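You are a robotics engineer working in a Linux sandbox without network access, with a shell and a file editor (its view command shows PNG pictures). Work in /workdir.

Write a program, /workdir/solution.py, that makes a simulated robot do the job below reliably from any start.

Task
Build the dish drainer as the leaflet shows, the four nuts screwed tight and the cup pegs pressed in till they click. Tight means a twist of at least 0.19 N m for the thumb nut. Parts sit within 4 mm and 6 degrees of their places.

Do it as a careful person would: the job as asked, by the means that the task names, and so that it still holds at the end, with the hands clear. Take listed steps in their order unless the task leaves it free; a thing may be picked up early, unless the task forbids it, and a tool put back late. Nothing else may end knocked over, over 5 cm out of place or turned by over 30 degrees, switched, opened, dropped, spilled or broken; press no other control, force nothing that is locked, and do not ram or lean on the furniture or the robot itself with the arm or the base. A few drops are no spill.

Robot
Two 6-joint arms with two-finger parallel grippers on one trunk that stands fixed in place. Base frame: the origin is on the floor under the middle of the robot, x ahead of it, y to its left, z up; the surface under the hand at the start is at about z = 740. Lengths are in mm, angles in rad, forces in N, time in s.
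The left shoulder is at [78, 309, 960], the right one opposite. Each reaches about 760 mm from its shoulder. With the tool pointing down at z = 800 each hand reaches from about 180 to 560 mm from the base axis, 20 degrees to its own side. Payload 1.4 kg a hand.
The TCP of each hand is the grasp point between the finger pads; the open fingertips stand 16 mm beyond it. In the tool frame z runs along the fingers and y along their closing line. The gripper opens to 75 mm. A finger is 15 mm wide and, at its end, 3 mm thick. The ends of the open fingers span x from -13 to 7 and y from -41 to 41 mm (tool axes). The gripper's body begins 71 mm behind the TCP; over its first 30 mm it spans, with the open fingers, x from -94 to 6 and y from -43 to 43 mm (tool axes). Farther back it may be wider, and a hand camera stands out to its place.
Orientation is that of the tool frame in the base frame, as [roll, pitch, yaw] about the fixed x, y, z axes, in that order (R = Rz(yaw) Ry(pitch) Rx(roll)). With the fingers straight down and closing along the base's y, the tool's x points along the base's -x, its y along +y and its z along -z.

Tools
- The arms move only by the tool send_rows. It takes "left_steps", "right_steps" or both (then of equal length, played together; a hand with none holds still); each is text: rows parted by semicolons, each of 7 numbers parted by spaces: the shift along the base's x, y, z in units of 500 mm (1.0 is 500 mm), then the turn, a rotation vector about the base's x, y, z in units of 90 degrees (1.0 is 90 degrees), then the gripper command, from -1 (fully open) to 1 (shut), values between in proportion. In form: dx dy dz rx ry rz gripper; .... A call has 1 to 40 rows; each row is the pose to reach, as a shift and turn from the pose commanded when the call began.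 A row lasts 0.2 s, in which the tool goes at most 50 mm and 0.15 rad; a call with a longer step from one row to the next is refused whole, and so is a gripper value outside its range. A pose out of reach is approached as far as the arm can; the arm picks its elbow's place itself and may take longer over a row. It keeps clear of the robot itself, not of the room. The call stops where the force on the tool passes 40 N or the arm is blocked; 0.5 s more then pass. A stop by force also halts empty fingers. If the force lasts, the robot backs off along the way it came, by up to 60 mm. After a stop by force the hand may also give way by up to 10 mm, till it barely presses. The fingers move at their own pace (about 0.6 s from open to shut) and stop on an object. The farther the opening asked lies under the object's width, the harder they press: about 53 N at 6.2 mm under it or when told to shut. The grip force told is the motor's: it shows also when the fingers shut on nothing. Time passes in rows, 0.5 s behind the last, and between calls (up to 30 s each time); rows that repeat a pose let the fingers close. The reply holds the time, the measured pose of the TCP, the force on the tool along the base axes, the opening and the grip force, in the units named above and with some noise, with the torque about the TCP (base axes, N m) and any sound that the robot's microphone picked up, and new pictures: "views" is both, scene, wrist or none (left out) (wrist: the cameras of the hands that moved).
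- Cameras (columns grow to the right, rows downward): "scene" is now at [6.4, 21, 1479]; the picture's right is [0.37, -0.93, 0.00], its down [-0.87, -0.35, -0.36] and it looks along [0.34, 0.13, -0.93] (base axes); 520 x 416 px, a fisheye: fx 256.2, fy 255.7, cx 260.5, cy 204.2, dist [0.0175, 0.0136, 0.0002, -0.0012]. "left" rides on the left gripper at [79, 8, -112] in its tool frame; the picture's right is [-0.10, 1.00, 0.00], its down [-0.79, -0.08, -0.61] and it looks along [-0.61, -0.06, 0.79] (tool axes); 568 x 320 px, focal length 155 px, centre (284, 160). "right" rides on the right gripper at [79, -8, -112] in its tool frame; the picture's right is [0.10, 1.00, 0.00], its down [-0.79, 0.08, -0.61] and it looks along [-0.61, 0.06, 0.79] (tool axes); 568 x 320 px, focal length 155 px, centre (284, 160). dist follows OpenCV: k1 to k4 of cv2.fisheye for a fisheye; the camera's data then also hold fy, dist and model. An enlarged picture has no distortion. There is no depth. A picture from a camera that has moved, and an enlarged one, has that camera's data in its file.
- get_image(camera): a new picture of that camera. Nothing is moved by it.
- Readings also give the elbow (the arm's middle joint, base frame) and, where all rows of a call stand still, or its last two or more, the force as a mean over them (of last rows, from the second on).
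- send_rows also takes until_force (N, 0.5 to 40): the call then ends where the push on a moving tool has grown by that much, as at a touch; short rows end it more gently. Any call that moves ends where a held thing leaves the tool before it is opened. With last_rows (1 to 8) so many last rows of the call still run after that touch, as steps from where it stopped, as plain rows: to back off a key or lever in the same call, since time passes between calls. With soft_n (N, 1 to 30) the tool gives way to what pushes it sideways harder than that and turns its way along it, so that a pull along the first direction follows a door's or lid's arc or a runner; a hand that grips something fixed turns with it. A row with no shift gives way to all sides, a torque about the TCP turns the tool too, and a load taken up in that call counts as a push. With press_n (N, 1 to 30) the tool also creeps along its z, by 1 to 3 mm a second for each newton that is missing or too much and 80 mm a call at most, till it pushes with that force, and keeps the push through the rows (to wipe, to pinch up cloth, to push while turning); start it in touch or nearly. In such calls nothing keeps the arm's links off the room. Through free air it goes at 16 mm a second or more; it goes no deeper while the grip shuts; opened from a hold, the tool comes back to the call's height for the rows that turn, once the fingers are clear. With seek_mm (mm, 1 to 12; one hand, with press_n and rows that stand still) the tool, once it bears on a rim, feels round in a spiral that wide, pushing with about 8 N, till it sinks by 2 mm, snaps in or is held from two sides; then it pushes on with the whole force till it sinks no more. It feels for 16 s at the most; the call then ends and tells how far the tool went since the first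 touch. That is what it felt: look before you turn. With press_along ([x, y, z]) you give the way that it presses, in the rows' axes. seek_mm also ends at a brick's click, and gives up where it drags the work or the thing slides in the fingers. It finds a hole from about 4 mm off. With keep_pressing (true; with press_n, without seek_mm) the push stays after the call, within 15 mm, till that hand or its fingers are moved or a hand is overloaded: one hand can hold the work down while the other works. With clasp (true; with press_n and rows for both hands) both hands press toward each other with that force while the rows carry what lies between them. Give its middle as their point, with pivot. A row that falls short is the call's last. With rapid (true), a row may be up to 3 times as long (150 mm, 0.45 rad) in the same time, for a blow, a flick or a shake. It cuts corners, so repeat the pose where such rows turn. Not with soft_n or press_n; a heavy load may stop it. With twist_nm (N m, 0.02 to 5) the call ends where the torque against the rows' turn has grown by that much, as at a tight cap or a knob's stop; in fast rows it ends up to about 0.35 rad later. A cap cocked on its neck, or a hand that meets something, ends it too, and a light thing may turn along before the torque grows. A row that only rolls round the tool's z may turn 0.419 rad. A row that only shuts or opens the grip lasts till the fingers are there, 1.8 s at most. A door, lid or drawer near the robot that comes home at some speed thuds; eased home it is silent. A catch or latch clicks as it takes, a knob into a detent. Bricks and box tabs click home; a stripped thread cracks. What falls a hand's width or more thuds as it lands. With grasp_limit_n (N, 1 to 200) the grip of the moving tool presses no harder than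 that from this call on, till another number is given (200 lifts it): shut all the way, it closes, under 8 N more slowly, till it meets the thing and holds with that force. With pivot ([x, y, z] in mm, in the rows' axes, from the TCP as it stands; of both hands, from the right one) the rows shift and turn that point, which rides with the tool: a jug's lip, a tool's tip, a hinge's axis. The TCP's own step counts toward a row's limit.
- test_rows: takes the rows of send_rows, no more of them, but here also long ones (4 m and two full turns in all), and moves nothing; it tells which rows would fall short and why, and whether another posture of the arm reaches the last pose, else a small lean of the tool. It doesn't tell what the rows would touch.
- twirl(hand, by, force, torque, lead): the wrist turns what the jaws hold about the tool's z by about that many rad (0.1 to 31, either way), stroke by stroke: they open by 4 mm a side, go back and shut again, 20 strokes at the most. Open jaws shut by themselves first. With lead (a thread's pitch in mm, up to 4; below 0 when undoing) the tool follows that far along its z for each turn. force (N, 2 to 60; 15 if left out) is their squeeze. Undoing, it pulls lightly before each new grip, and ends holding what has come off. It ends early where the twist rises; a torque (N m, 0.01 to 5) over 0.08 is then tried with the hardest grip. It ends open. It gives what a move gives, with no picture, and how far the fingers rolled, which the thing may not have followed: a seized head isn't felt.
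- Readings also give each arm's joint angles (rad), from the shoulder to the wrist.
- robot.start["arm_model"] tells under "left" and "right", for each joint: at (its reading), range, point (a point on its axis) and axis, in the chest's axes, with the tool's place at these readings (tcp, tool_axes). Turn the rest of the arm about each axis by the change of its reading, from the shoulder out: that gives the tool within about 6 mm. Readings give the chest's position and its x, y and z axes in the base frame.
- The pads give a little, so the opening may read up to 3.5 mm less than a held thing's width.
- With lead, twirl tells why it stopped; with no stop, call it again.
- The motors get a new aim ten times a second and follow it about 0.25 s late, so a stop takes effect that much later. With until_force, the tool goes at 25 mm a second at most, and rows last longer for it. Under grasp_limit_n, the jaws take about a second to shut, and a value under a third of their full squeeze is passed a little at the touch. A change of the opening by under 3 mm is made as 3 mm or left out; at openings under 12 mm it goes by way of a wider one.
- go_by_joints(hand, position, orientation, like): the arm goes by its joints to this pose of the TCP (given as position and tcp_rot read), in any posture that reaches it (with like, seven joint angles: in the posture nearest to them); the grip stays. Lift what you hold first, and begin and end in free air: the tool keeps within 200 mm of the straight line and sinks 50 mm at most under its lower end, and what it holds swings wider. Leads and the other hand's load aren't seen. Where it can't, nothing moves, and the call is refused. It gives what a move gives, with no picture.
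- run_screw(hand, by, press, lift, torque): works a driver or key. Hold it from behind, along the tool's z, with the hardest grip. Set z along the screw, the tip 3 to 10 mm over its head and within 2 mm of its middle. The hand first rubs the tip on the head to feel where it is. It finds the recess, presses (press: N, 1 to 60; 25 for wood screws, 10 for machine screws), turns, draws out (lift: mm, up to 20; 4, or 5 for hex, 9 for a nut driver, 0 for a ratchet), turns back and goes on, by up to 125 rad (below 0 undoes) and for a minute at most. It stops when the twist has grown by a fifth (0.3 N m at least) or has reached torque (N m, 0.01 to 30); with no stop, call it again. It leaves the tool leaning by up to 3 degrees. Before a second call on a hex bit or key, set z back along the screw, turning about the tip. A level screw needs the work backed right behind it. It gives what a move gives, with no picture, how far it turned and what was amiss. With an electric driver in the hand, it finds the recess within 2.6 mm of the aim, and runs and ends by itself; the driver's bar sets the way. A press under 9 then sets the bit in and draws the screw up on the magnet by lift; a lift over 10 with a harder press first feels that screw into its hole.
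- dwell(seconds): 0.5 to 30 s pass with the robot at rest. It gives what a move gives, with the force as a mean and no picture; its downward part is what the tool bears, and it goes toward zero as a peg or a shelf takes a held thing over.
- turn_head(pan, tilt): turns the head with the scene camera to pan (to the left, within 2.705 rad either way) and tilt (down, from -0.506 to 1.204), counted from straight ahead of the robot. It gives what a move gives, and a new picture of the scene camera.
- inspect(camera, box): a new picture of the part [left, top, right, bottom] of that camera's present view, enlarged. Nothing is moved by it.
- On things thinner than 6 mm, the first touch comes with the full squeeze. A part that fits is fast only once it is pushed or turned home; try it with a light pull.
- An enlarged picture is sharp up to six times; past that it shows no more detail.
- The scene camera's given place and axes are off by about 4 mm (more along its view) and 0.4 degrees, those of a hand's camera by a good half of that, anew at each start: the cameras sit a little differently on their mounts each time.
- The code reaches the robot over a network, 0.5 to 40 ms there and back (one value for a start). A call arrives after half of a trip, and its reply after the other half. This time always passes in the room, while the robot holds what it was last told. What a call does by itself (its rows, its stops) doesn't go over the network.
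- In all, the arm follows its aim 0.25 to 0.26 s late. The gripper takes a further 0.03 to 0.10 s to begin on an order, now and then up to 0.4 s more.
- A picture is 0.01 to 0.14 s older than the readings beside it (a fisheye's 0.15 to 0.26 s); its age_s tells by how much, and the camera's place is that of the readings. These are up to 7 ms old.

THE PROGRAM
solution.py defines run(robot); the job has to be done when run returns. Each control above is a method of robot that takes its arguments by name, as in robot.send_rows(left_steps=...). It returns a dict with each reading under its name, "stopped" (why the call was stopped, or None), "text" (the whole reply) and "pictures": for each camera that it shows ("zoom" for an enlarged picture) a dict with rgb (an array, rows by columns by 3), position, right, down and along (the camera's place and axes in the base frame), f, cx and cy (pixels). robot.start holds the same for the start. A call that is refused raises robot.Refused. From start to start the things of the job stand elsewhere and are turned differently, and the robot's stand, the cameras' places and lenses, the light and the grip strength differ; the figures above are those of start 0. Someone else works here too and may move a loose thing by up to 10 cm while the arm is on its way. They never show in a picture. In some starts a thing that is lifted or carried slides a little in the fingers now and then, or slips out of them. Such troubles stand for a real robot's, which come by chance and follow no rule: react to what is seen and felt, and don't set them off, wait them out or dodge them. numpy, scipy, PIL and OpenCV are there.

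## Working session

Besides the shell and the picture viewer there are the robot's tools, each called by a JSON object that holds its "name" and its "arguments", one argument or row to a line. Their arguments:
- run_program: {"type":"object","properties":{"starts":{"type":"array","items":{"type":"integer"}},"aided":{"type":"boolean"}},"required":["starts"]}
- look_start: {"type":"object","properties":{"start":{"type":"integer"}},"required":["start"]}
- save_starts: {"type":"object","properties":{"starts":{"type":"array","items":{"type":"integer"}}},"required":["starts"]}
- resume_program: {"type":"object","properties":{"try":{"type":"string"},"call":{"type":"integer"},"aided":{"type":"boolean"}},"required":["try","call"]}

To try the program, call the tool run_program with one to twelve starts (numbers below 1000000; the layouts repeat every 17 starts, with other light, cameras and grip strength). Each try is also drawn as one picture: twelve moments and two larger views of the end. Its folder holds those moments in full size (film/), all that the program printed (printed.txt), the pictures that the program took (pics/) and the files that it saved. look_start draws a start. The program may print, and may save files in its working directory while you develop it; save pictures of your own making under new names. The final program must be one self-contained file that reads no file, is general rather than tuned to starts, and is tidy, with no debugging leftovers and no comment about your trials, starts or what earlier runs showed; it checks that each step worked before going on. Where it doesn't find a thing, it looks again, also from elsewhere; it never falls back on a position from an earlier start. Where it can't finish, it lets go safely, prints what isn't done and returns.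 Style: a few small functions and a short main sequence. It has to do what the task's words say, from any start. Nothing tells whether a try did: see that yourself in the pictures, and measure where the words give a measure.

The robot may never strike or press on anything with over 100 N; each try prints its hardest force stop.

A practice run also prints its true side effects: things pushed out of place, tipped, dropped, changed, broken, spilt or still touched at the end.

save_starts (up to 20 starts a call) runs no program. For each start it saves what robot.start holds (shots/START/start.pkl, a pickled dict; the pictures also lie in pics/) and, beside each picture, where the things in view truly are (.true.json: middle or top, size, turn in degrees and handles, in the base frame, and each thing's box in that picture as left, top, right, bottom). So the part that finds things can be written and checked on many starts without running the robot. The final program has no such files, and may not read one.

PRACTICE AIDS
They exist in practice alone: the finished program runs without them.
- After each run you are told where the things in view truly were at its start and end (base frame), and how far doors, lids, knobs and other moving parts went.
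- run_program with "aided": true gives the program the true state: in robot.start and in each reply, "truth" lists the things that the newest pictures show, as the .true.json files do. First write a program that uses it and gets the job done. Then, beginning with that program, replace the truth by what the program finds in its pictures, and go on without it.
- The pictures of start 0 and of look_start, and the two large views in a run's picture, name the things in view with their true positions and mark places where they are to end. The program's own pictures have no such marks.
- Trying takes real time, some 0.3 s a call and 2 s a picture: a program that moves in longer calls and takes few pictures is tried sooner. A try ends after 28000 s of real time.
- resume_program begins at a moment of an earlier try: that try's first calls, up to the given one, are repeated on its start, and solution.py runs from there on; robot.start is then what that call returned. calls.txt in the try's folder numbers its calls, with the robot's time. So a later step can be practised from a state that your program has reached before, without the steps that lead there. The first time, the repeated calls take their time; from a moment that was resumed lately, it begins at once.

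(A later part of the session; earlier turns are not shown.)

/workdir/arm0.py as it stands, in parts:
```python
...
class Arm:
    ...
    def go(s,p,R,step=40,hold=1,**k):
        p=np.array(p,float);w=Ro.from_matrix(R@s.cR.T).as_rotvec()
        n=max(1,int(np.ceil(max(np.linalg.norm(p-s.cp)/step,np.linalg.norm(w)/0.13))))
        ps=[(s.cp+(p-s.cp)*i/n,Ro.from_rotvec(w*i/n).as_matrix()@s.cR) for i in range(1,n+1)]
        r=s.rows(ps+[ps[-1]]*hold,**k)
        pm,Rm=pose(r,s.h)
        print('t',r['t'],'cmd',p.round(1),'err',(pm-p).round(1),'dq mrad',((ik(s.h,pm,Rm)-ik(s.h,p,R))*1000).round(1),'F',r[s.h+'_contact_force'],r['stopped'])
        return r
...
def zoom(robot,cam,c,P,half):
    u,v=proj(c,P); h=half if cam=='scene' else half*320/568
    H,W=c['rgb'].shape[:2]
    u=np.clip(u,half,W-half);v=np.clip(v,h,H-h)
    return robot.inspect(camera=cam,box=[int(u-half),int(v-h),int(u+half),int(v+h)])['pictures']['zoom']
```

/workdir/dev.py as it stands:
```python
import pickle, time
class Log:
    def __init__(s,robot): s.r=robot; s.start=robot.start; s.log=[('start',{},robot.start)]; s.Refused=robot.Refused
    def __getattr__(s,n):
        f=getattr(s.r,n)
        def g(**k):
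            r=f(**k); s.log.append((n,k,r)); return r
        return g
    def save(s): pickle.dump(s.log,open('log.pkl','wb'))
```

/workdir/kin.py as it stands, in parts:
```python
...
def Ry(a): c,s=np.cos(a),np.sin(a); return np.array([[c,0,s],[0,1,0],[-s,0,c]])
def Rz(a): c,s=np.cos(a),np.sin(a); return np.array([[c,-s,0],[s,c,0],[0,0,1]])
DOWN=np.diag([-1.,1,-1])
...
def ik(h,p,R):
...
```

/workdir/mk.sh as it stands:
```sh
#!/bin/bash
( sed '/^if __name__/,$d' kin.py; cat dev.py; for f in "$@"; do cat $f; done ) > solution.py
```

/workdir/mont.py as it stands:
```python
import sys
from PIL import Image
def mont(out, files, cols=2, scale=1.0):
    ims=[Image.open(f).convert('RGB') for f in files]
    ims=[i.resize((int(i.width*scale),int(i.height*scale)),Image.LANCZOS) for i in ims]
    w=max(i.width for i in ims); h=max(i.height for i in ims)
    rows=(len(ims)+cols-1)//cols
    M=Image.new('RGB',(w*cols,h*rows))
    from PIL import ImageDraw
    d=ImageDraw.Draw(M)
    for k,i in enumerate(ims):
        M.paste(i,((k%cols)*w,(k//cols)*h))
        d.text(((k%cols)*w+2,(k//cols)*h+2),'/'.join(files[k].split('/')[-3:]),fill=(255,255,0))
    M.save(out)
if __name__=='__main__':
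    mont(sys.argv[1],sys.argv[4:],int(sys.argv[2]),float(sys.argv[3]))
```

View /workdir/v/a.png

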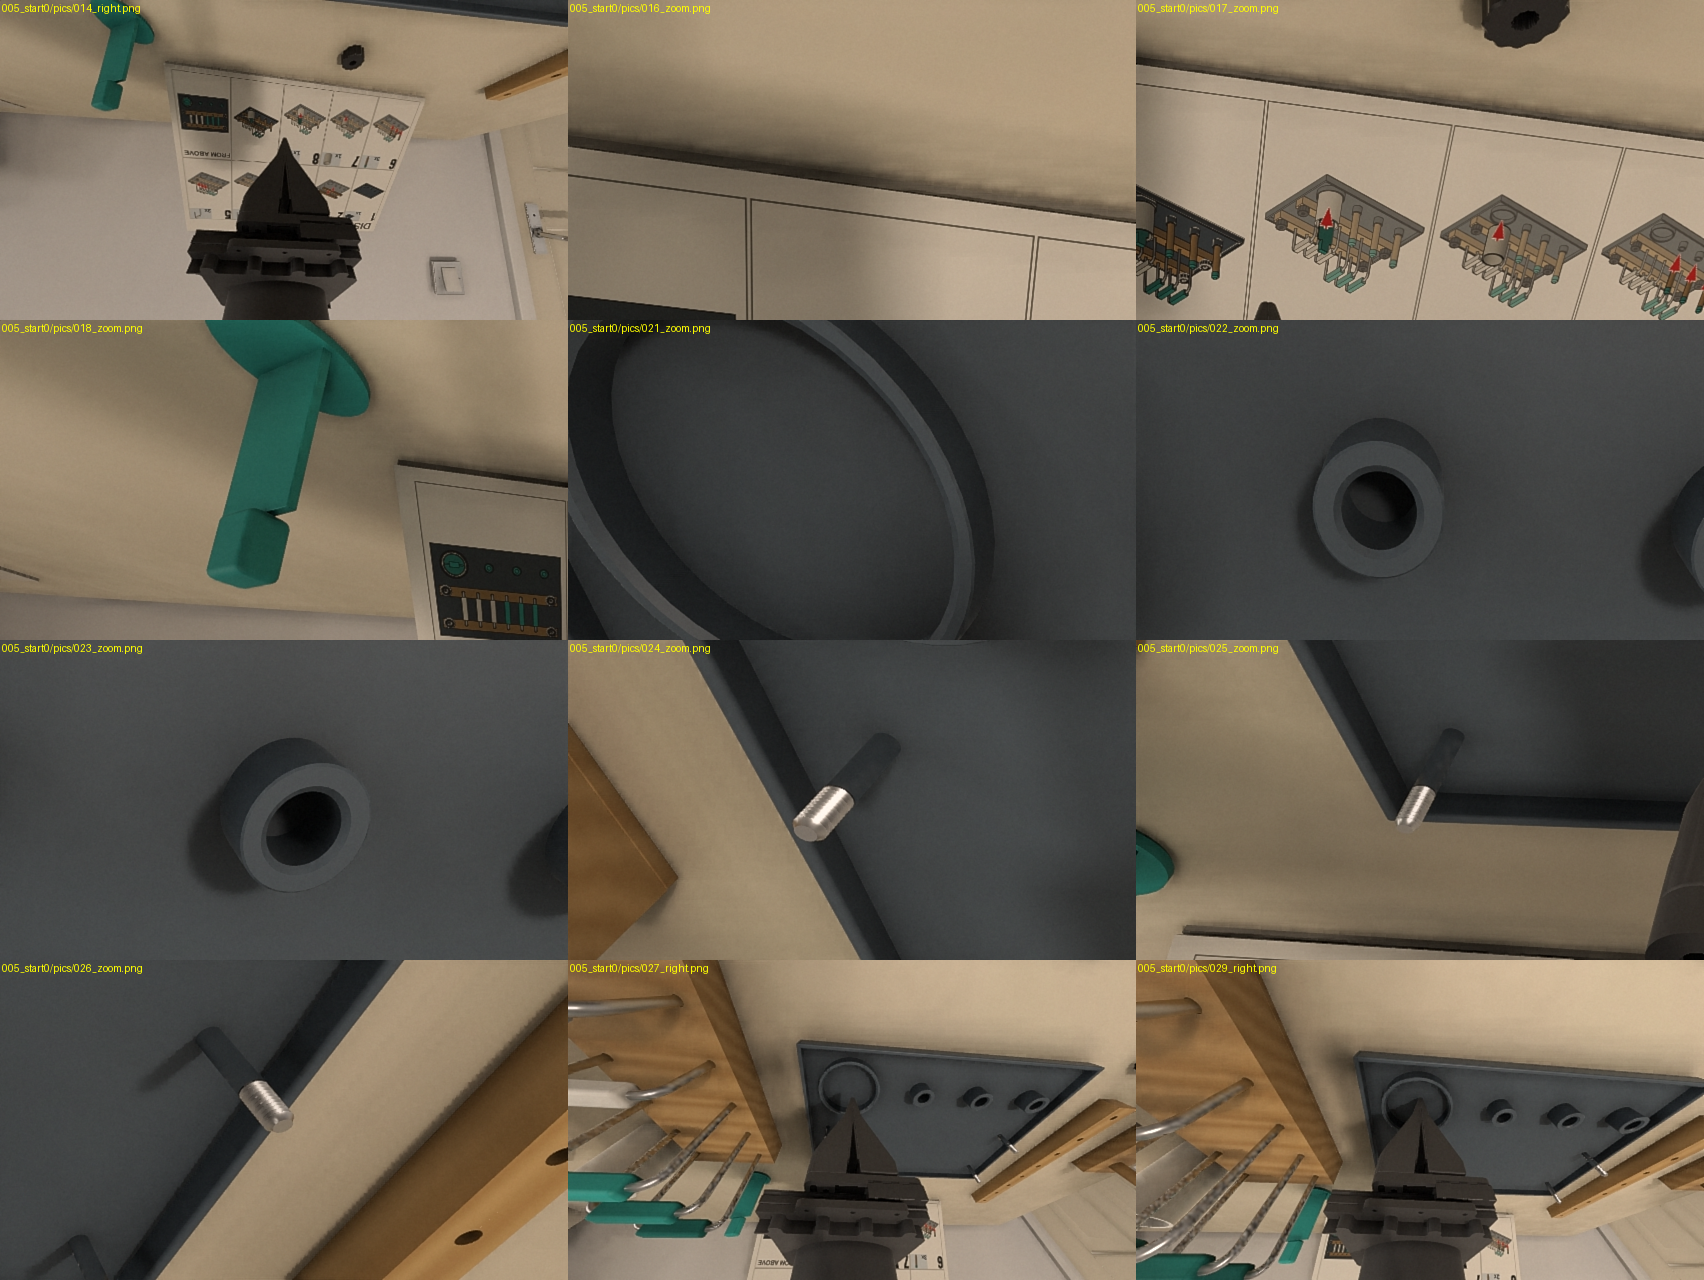

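View /workdir/v/b.png

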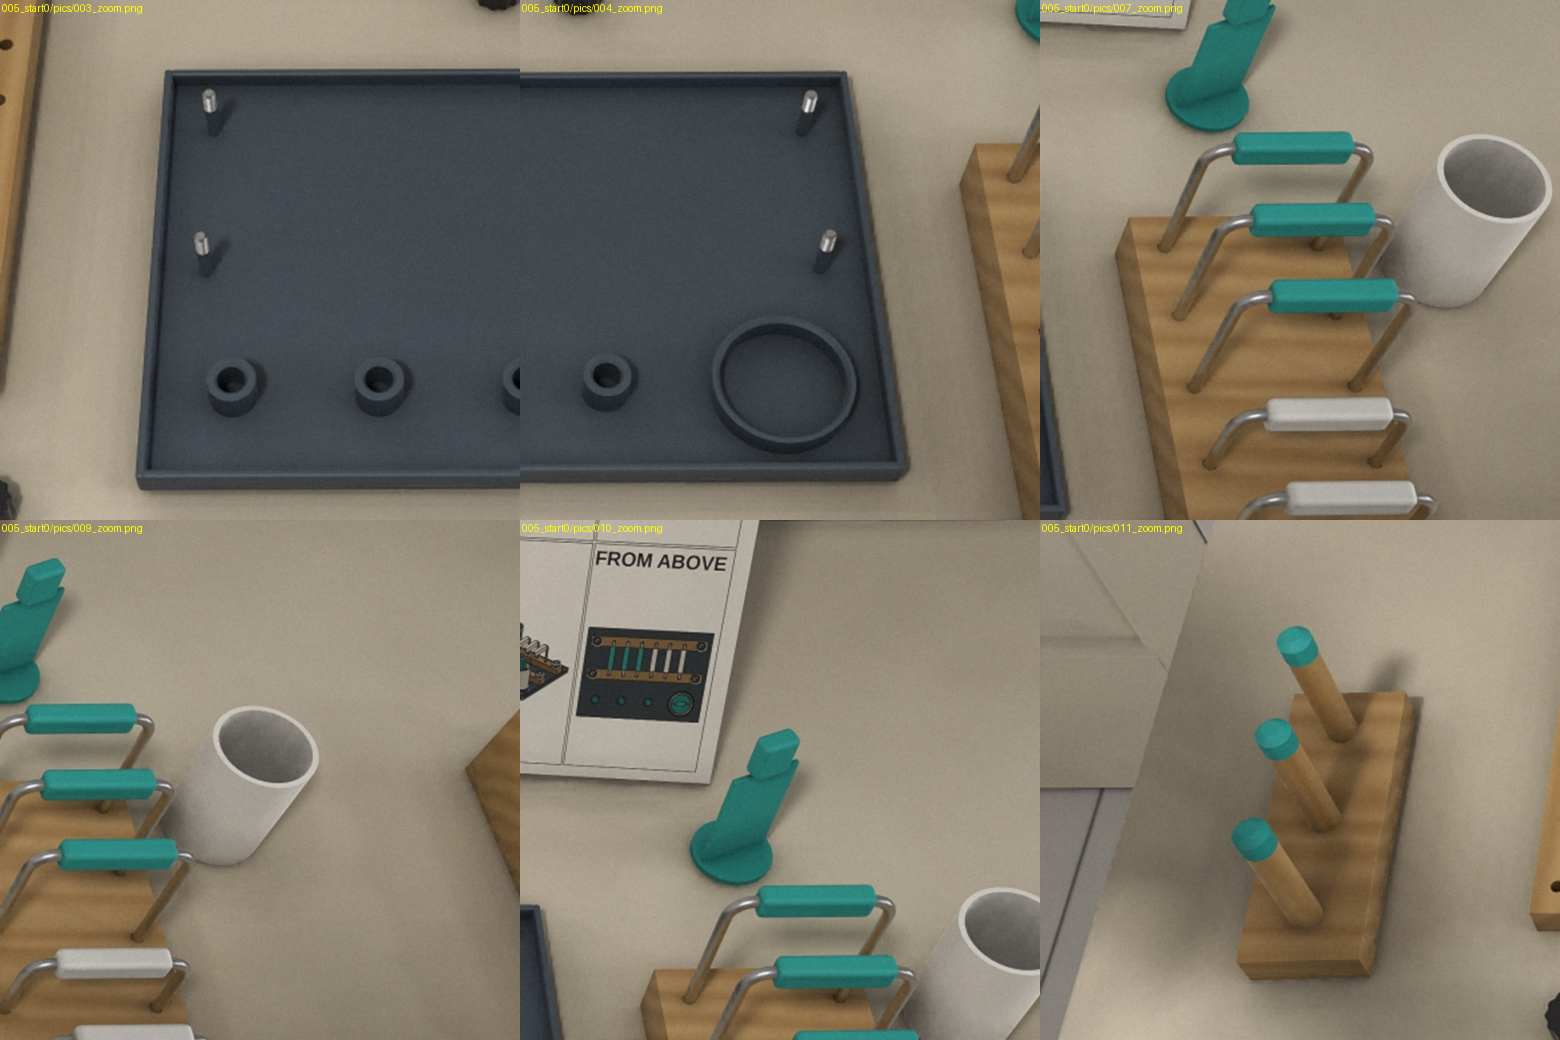

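```bash
cd /workdir
cat > meas.py <<'EOF'
import pickle, numpy as np, cv2
from PIL import Image
def pics(run):
    L=pickle.load(open(f'runs/{run}/log.pkl','rb')); out=[]
    for i,(n,k,r) in enumerate(L):
        for c,p in (r.get('pictures') or {}).items():
            out.append((i,k.get('camera',c) if c=='zoom' else c,c=='zoom',p))
    return out
def proj(c,P):
    d=np.asarray(P,float)-c['position']; x,y,z=d@c['right'],d@c['down'],d@c['along']
    return np.stack([c['cx']+c['f']*x/z,c['cy']+c['f']*y/z],-1)
def back(c,uv,z):
    uv=np.asarray(uv,float)
    d=c['along']+(uv[...,:1]-c['cx'])/c['f']*c['right']+(uv[...,1:]-c['cy'])/c['f']*c['down']
    return c['position']+d*((z-c['position'][2])/d[...,2:])
EOF
python3 - <<'EOF'
from meas import *
np.set_printoptions(precision=1,suppress=True)
ps=pics('005_start0'); Z={i:p for i,c,z,p in ps if z}
a,b=Z[3],Z[4]
print('corners top',back(a,[[166,71],[137,477]],752),back(b,[[846-520,72],[909-520,468]],752))
print('corner bottom',back(a,[[139,489]],740),back(b,[[904-520,480]],740))
print('stud top',back(a,[[209,94],[201,237]],781),back(b,[[811-520,95],[829-520,235]],781))
for z in (744,746,748): print('stud foot',z,back(a,[[213,130],[205,271]],z),back(b,[[803-520,131],[820-520,269]],z))
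for z in (758,760,762): print('sock',z,back(a,[[231,380],[380,380]],z),back(b,[[607-520,375]],z),'ring',back(b,[[785-520,379]],z-4))
print('sock diam',back(a,[[207,380],[256,380],[217,380],[246,380]],760))
print('ring',back(b,[[712-520,379],[720-520,379],[849-520,379],[857-520,379]],756))
a=Z[7]
print('hoop holes',back(a,[[1165-1040,248],[1179-1040,316],[1194-1040,388],[1355-1040,386]],765))
print('bar',back(a,[[1270-1040,290],[1399-1040,290]],865))
EOF
P=runs/005_start0/pics; python3 mont.py v/a.png 3 1 $P/005_zoom.png $P/006_zoom.png $P/012_zoom.png
```

```text
corners top [[583.2 104.8 752. ]
 [363.8 103.8 752. ]] [[ 585.  -195.2  752. ]
 [ 365.8 -198.3  752. ]]
corner bottom [[363.6 104.2 740. ]] [[ 365.4 -198.5  740. ]]
stud top [[547.7  79.6 781. ]
 [468.1  79.2 781. ]] [[ 549.1 -169.1  781. ]
 [ 469.2 -169.1  781. ]]
stud foot 744 [[553.1  80.7 744. ]
 [472.4  80.5 744. ]] [[ 554.  -171.6  744. ]
 [ 473.2 -171.6  744. ]]
stud foot 746 [[551.6  80.4 746. ]
 [471.2  80.3 746. ]] [[ 552.6 -171.1  746. ]
 [ 472.  -171.1  746. ]]
stud foot 748 [[550.2  80.2 748. ]
 [470.   80.1 748. ]] [[ 551.2 -170.6  748. ]
 [ 470.8 -170.7  748. ]]
sock 758 [[407.9  64.6 758. ]
 [407.9  -1.3 758. ]] [[408.8 -66.1 758. ]] ring [[ 408.9 -147.2  754. ]]
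sock 760 [[406.8  64.5 760. ]
 [406.9  -1.2 760. ]] [[407.7 -65.9 760. ]] ring [[ 407.9 -146.8  756. ]]
sock 762 [[405.8  64.3 762. ]
 [405.9  -1.2 762. ]] [[406.7 -65.7 762. ]] ring [[ 406.8 -146.4  758. ]]
sock diam [[406.8  75.1 760. ]
 [406.8  53.4 760. ]
 [406.8  70.6 760. ]
 [406.8  57.9 760. ]]
ring [[ 407.8 -113.8  756. ]
 [ 407.8 -117.4  756. ]
 [ 407.9 -175.9  756. ]
 [ 407.9 -179.5  756. ]]
hoop holes [[ 511.6 -265.4  765. ]
 [ 469.2 -265.7  765. ]
 [ 426.8 -266.2  765. ]
 [ 428.  -347.5  765. ]]
bar [[ 421.8 -272.4  865. ]
 [ 421.9 -330.6  865. ]]
```

View /workdir/v/a.png

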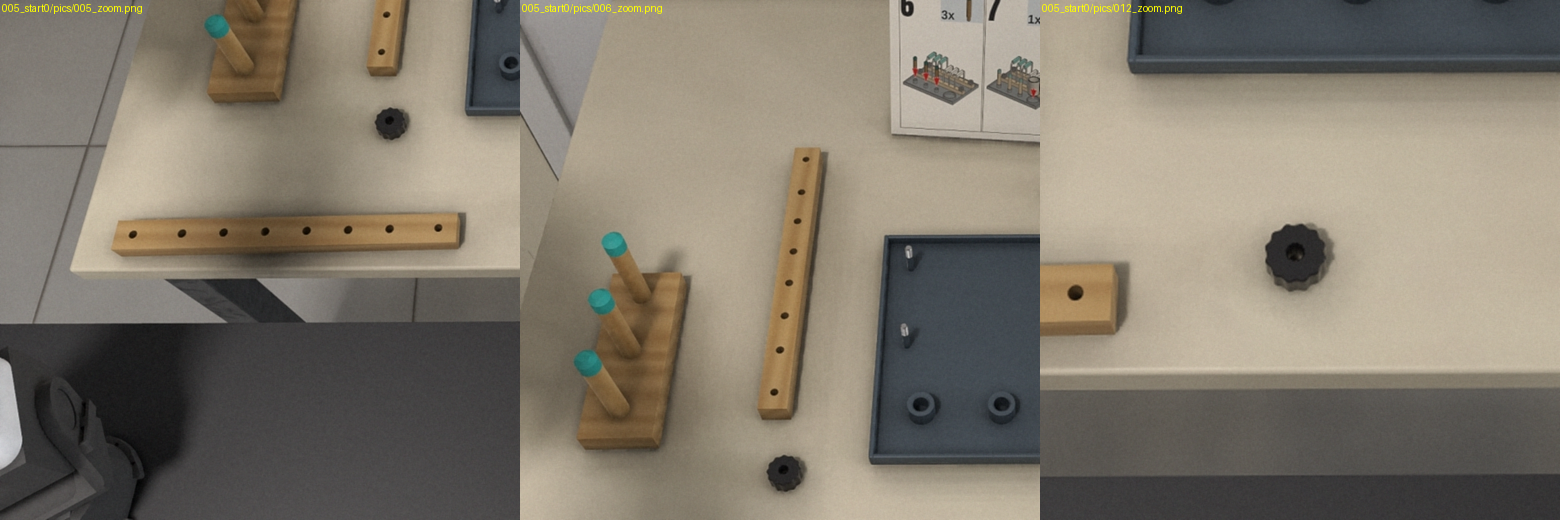

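```bash
cd /workdir; cat > exp3.py <<'EOF'
def run(robot):
    robot=Log(robot)
    c=robot.turn_head(pan=0.0,tilt=0.9)['pictures']['scene']
    a=Arm(robot,'left')
    d=np.array([330,20,1080.])-c['position']; d/=np.linalg.norm(d)
    e=np.arctan2(-d[2],d[0])
    print(c['position'],e)
    for g,R in [(-1,Ry(-(np.pi-e)+0.0)@DOWN),(1,Ry(-(np.pi-e))@DOWN),(0,Ry(-(np.pi-e))@DOWN@Rz(1.57)),(0,Ry(-(np.pi-e))@DOWN@Rz(-1.57))]:
        a.g=g
        P=np.array([450,100,1200.])
        print(ik('left',P,R))
        a.go((a.cp+P)/2,Ro.from_rotvec(Ro.from_matrix(R@a.cR.T).as_rotvec()/2).as_matrix()@a.cR)
        a.go(P,R,hold=4)
        zoom(robot,'scene',c,P-R[:,2]*80,75)
    robot.save()
EOF
./mk.sh arm0.py exp3.py
```

```text
(no output)
```

{"name": "run_program", "arguments": {
  "starts": [0],
  "aided": true
}}

```text
start 0: the program ran to its end; ended at 17 s after 13 calls; force stops 0; side effects: none; picture: runs/006_start0/film.png
truly, at the start (base frame, mm): drainer base middle [475.0, -50.0, 761.0], turned -90.0 degrees; drainer rail middle [548.0, 179.0, 750.0], turned 0.0 degrees; drainer rail middle [256.0, 239.0, 750.0], turned 91.0 degrees; tall hoop middle [508.0, -307.0, 806.0], turned 0.0 degrees; tall hoop middle [466.0, -307.0, 806.0], turned 0.0 degrees; tall hoop middle [424.0, -307.0, 806.0], turned 0.0 degrees; low hoop middle [382.0, -307.0, 788.0], turned 0.0 degrees; low hoop middle [340.0, -308.0, 788.0], turned 0.0 degrees; low hoop middle [298.0, -308.0, 788.0], turned 0.0 degrees; cutlery pot middle [519.0, -424.0, 780.0], turned -160.0 degrees; pot divider middle [634.0, -321.0, 790.0], turned 112.0 degrees; thumb nut middle [648.0, -67.0, 747.0], turned -29.0 degrees; thumb nut middle [357.0, 166.0, 747.0], turned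 50.0 degrees; thumb nut middle [277.0, 22.0, 747.0], turned 33.0 degrees; thumb nut middle [272.0, -152.0, 747.0], turned 106.0 degrees; cup peg middle [407.0, 302.0, 795.0], turned -89.0 degrees
truly, at the end (base frame, mm): drainer base middle [475.0, -50.0, 761.0], turned -90.0 degrees; drainer rail middle [548.0, 179.0, 750.0], turned 0.0 degrees; drainer rail middle [256.0, 239.0, 750.0], turned 91.0 degrees; tall hoop middle [508.0, -307.0, 806.0], turned 0.0 degrees; tall hoop middle [466.0, -307.0, 806.0], turned 0.0 degrees; tall hoop middle [424.0, -307.0, 806.0], turned 0.0 degrees; low hoop middle [382.0, -307.0, 788.0], turned 0.0 degrees; low hoop middle [340.0, -308.0, 788.0], turned 0.0 degrees; low hoop middle [298.0, -308.0, 788.0], turned 0.0 degrees; cutlery pot middle [519.0, -424.0, 780.0], turned -160.0 degrees; pot divider middle [634.0, -321.0, 790.0], turned 112.0 degrees; thumb nut middle [648.0, -67.0, 747.0], turned -29.0 degrees; thumb nut middle [357.0, 166.0, 747.0], turned 50.0 degrees; thumb nut middle [277.0, 22.0, 747.0], turned 33.0 degrees; thumb nut middle [272.0, -152.0, 747.0], turned 106.0 degrees; cup peg middle [407.0, 302.0, 795.0], turned -89.0 degrees
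[  30.2    0.1 1498.9] 0.9496216046894818
[ 0.7176  0.067   2.3105 -1.5664  2.135  -0.47  ]
t 3.8 cmd [ 362.2  270.1 1088.2] err [-0.6 -0.4 -0.1] dq mrad [ 0.6 -1.9  0.2  2.4 -2.9 -3.6] F [1.8, -1.3, 4.2] None
t 6.9 cmd [ 450.  100. 1200.] err [0.8 1.6 1.3] dq mrad [ -3.3 -14.6  -3.2  31.2   5.    9.1] F [-1.6, 2.7, -0.3] None
[ 0.7176  0.067   2.3105 -1.5664  2.135  -0.47  ]
t 8.3 cmd [ 450.  100. 1200.] err [0.5 0.6 0.8] dq mrad [ -3.2 -14.9  -0.4  31.3  -1.7  10.4] F [-0.4, 1.0, -0.4] None
t 9.8 cmd [ 450.  100. 1200.] err [0.5 0.6 0.8] dq mrad [ -3.6 -15.5   0.1  32.   -2.7  11.5] F [-0.1, 1.5, -0.5] None
[ 0.7639  0.3253  2.1677 -1.7031  2.1682 -2.0785]
t 11.1 cmd [ 450.  100. 1200.] err [0.7 0.6 1. ] dq mrad [ -60.1 -143.7   89.4   99.8  -43.4  844.8] F [0.6, -0.5, -2.1] None
t 12.6 cmd [ 450.  100. 1200.] err [1.6 1.3 4.1] dq mrad [ -11.7 -222.8   81.8  173.1   -2.1 1148.6] F [-0.2, 0.6, 3.1] None
[ 0.5495  0.123   2.408  -1.6584  2.0094  1.2276]
t 15.9 cmd [ 450.  100. 1200.] err [2.2 1.8 6.9] dq mrad [-157.   -45.3   83.5   37.1 -137.4 1250.7] F [-0.9, -1.2, 1.0] None
t 16.6 cmd [ 450.  100. 1200.] err [2.2 1.8 6.9] dq mrad [  10.7 -102.6  -13.8  131.2  -13.  -447.8] F [-0.2, -0.1, 0.5] None
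```

```bash
cd /workdir; d=$(ls -d runs/* | tail -1); python3 mont.py v/a.png 2 1.3 $d/pics/*zoom.png
```

```text
(no output)
```

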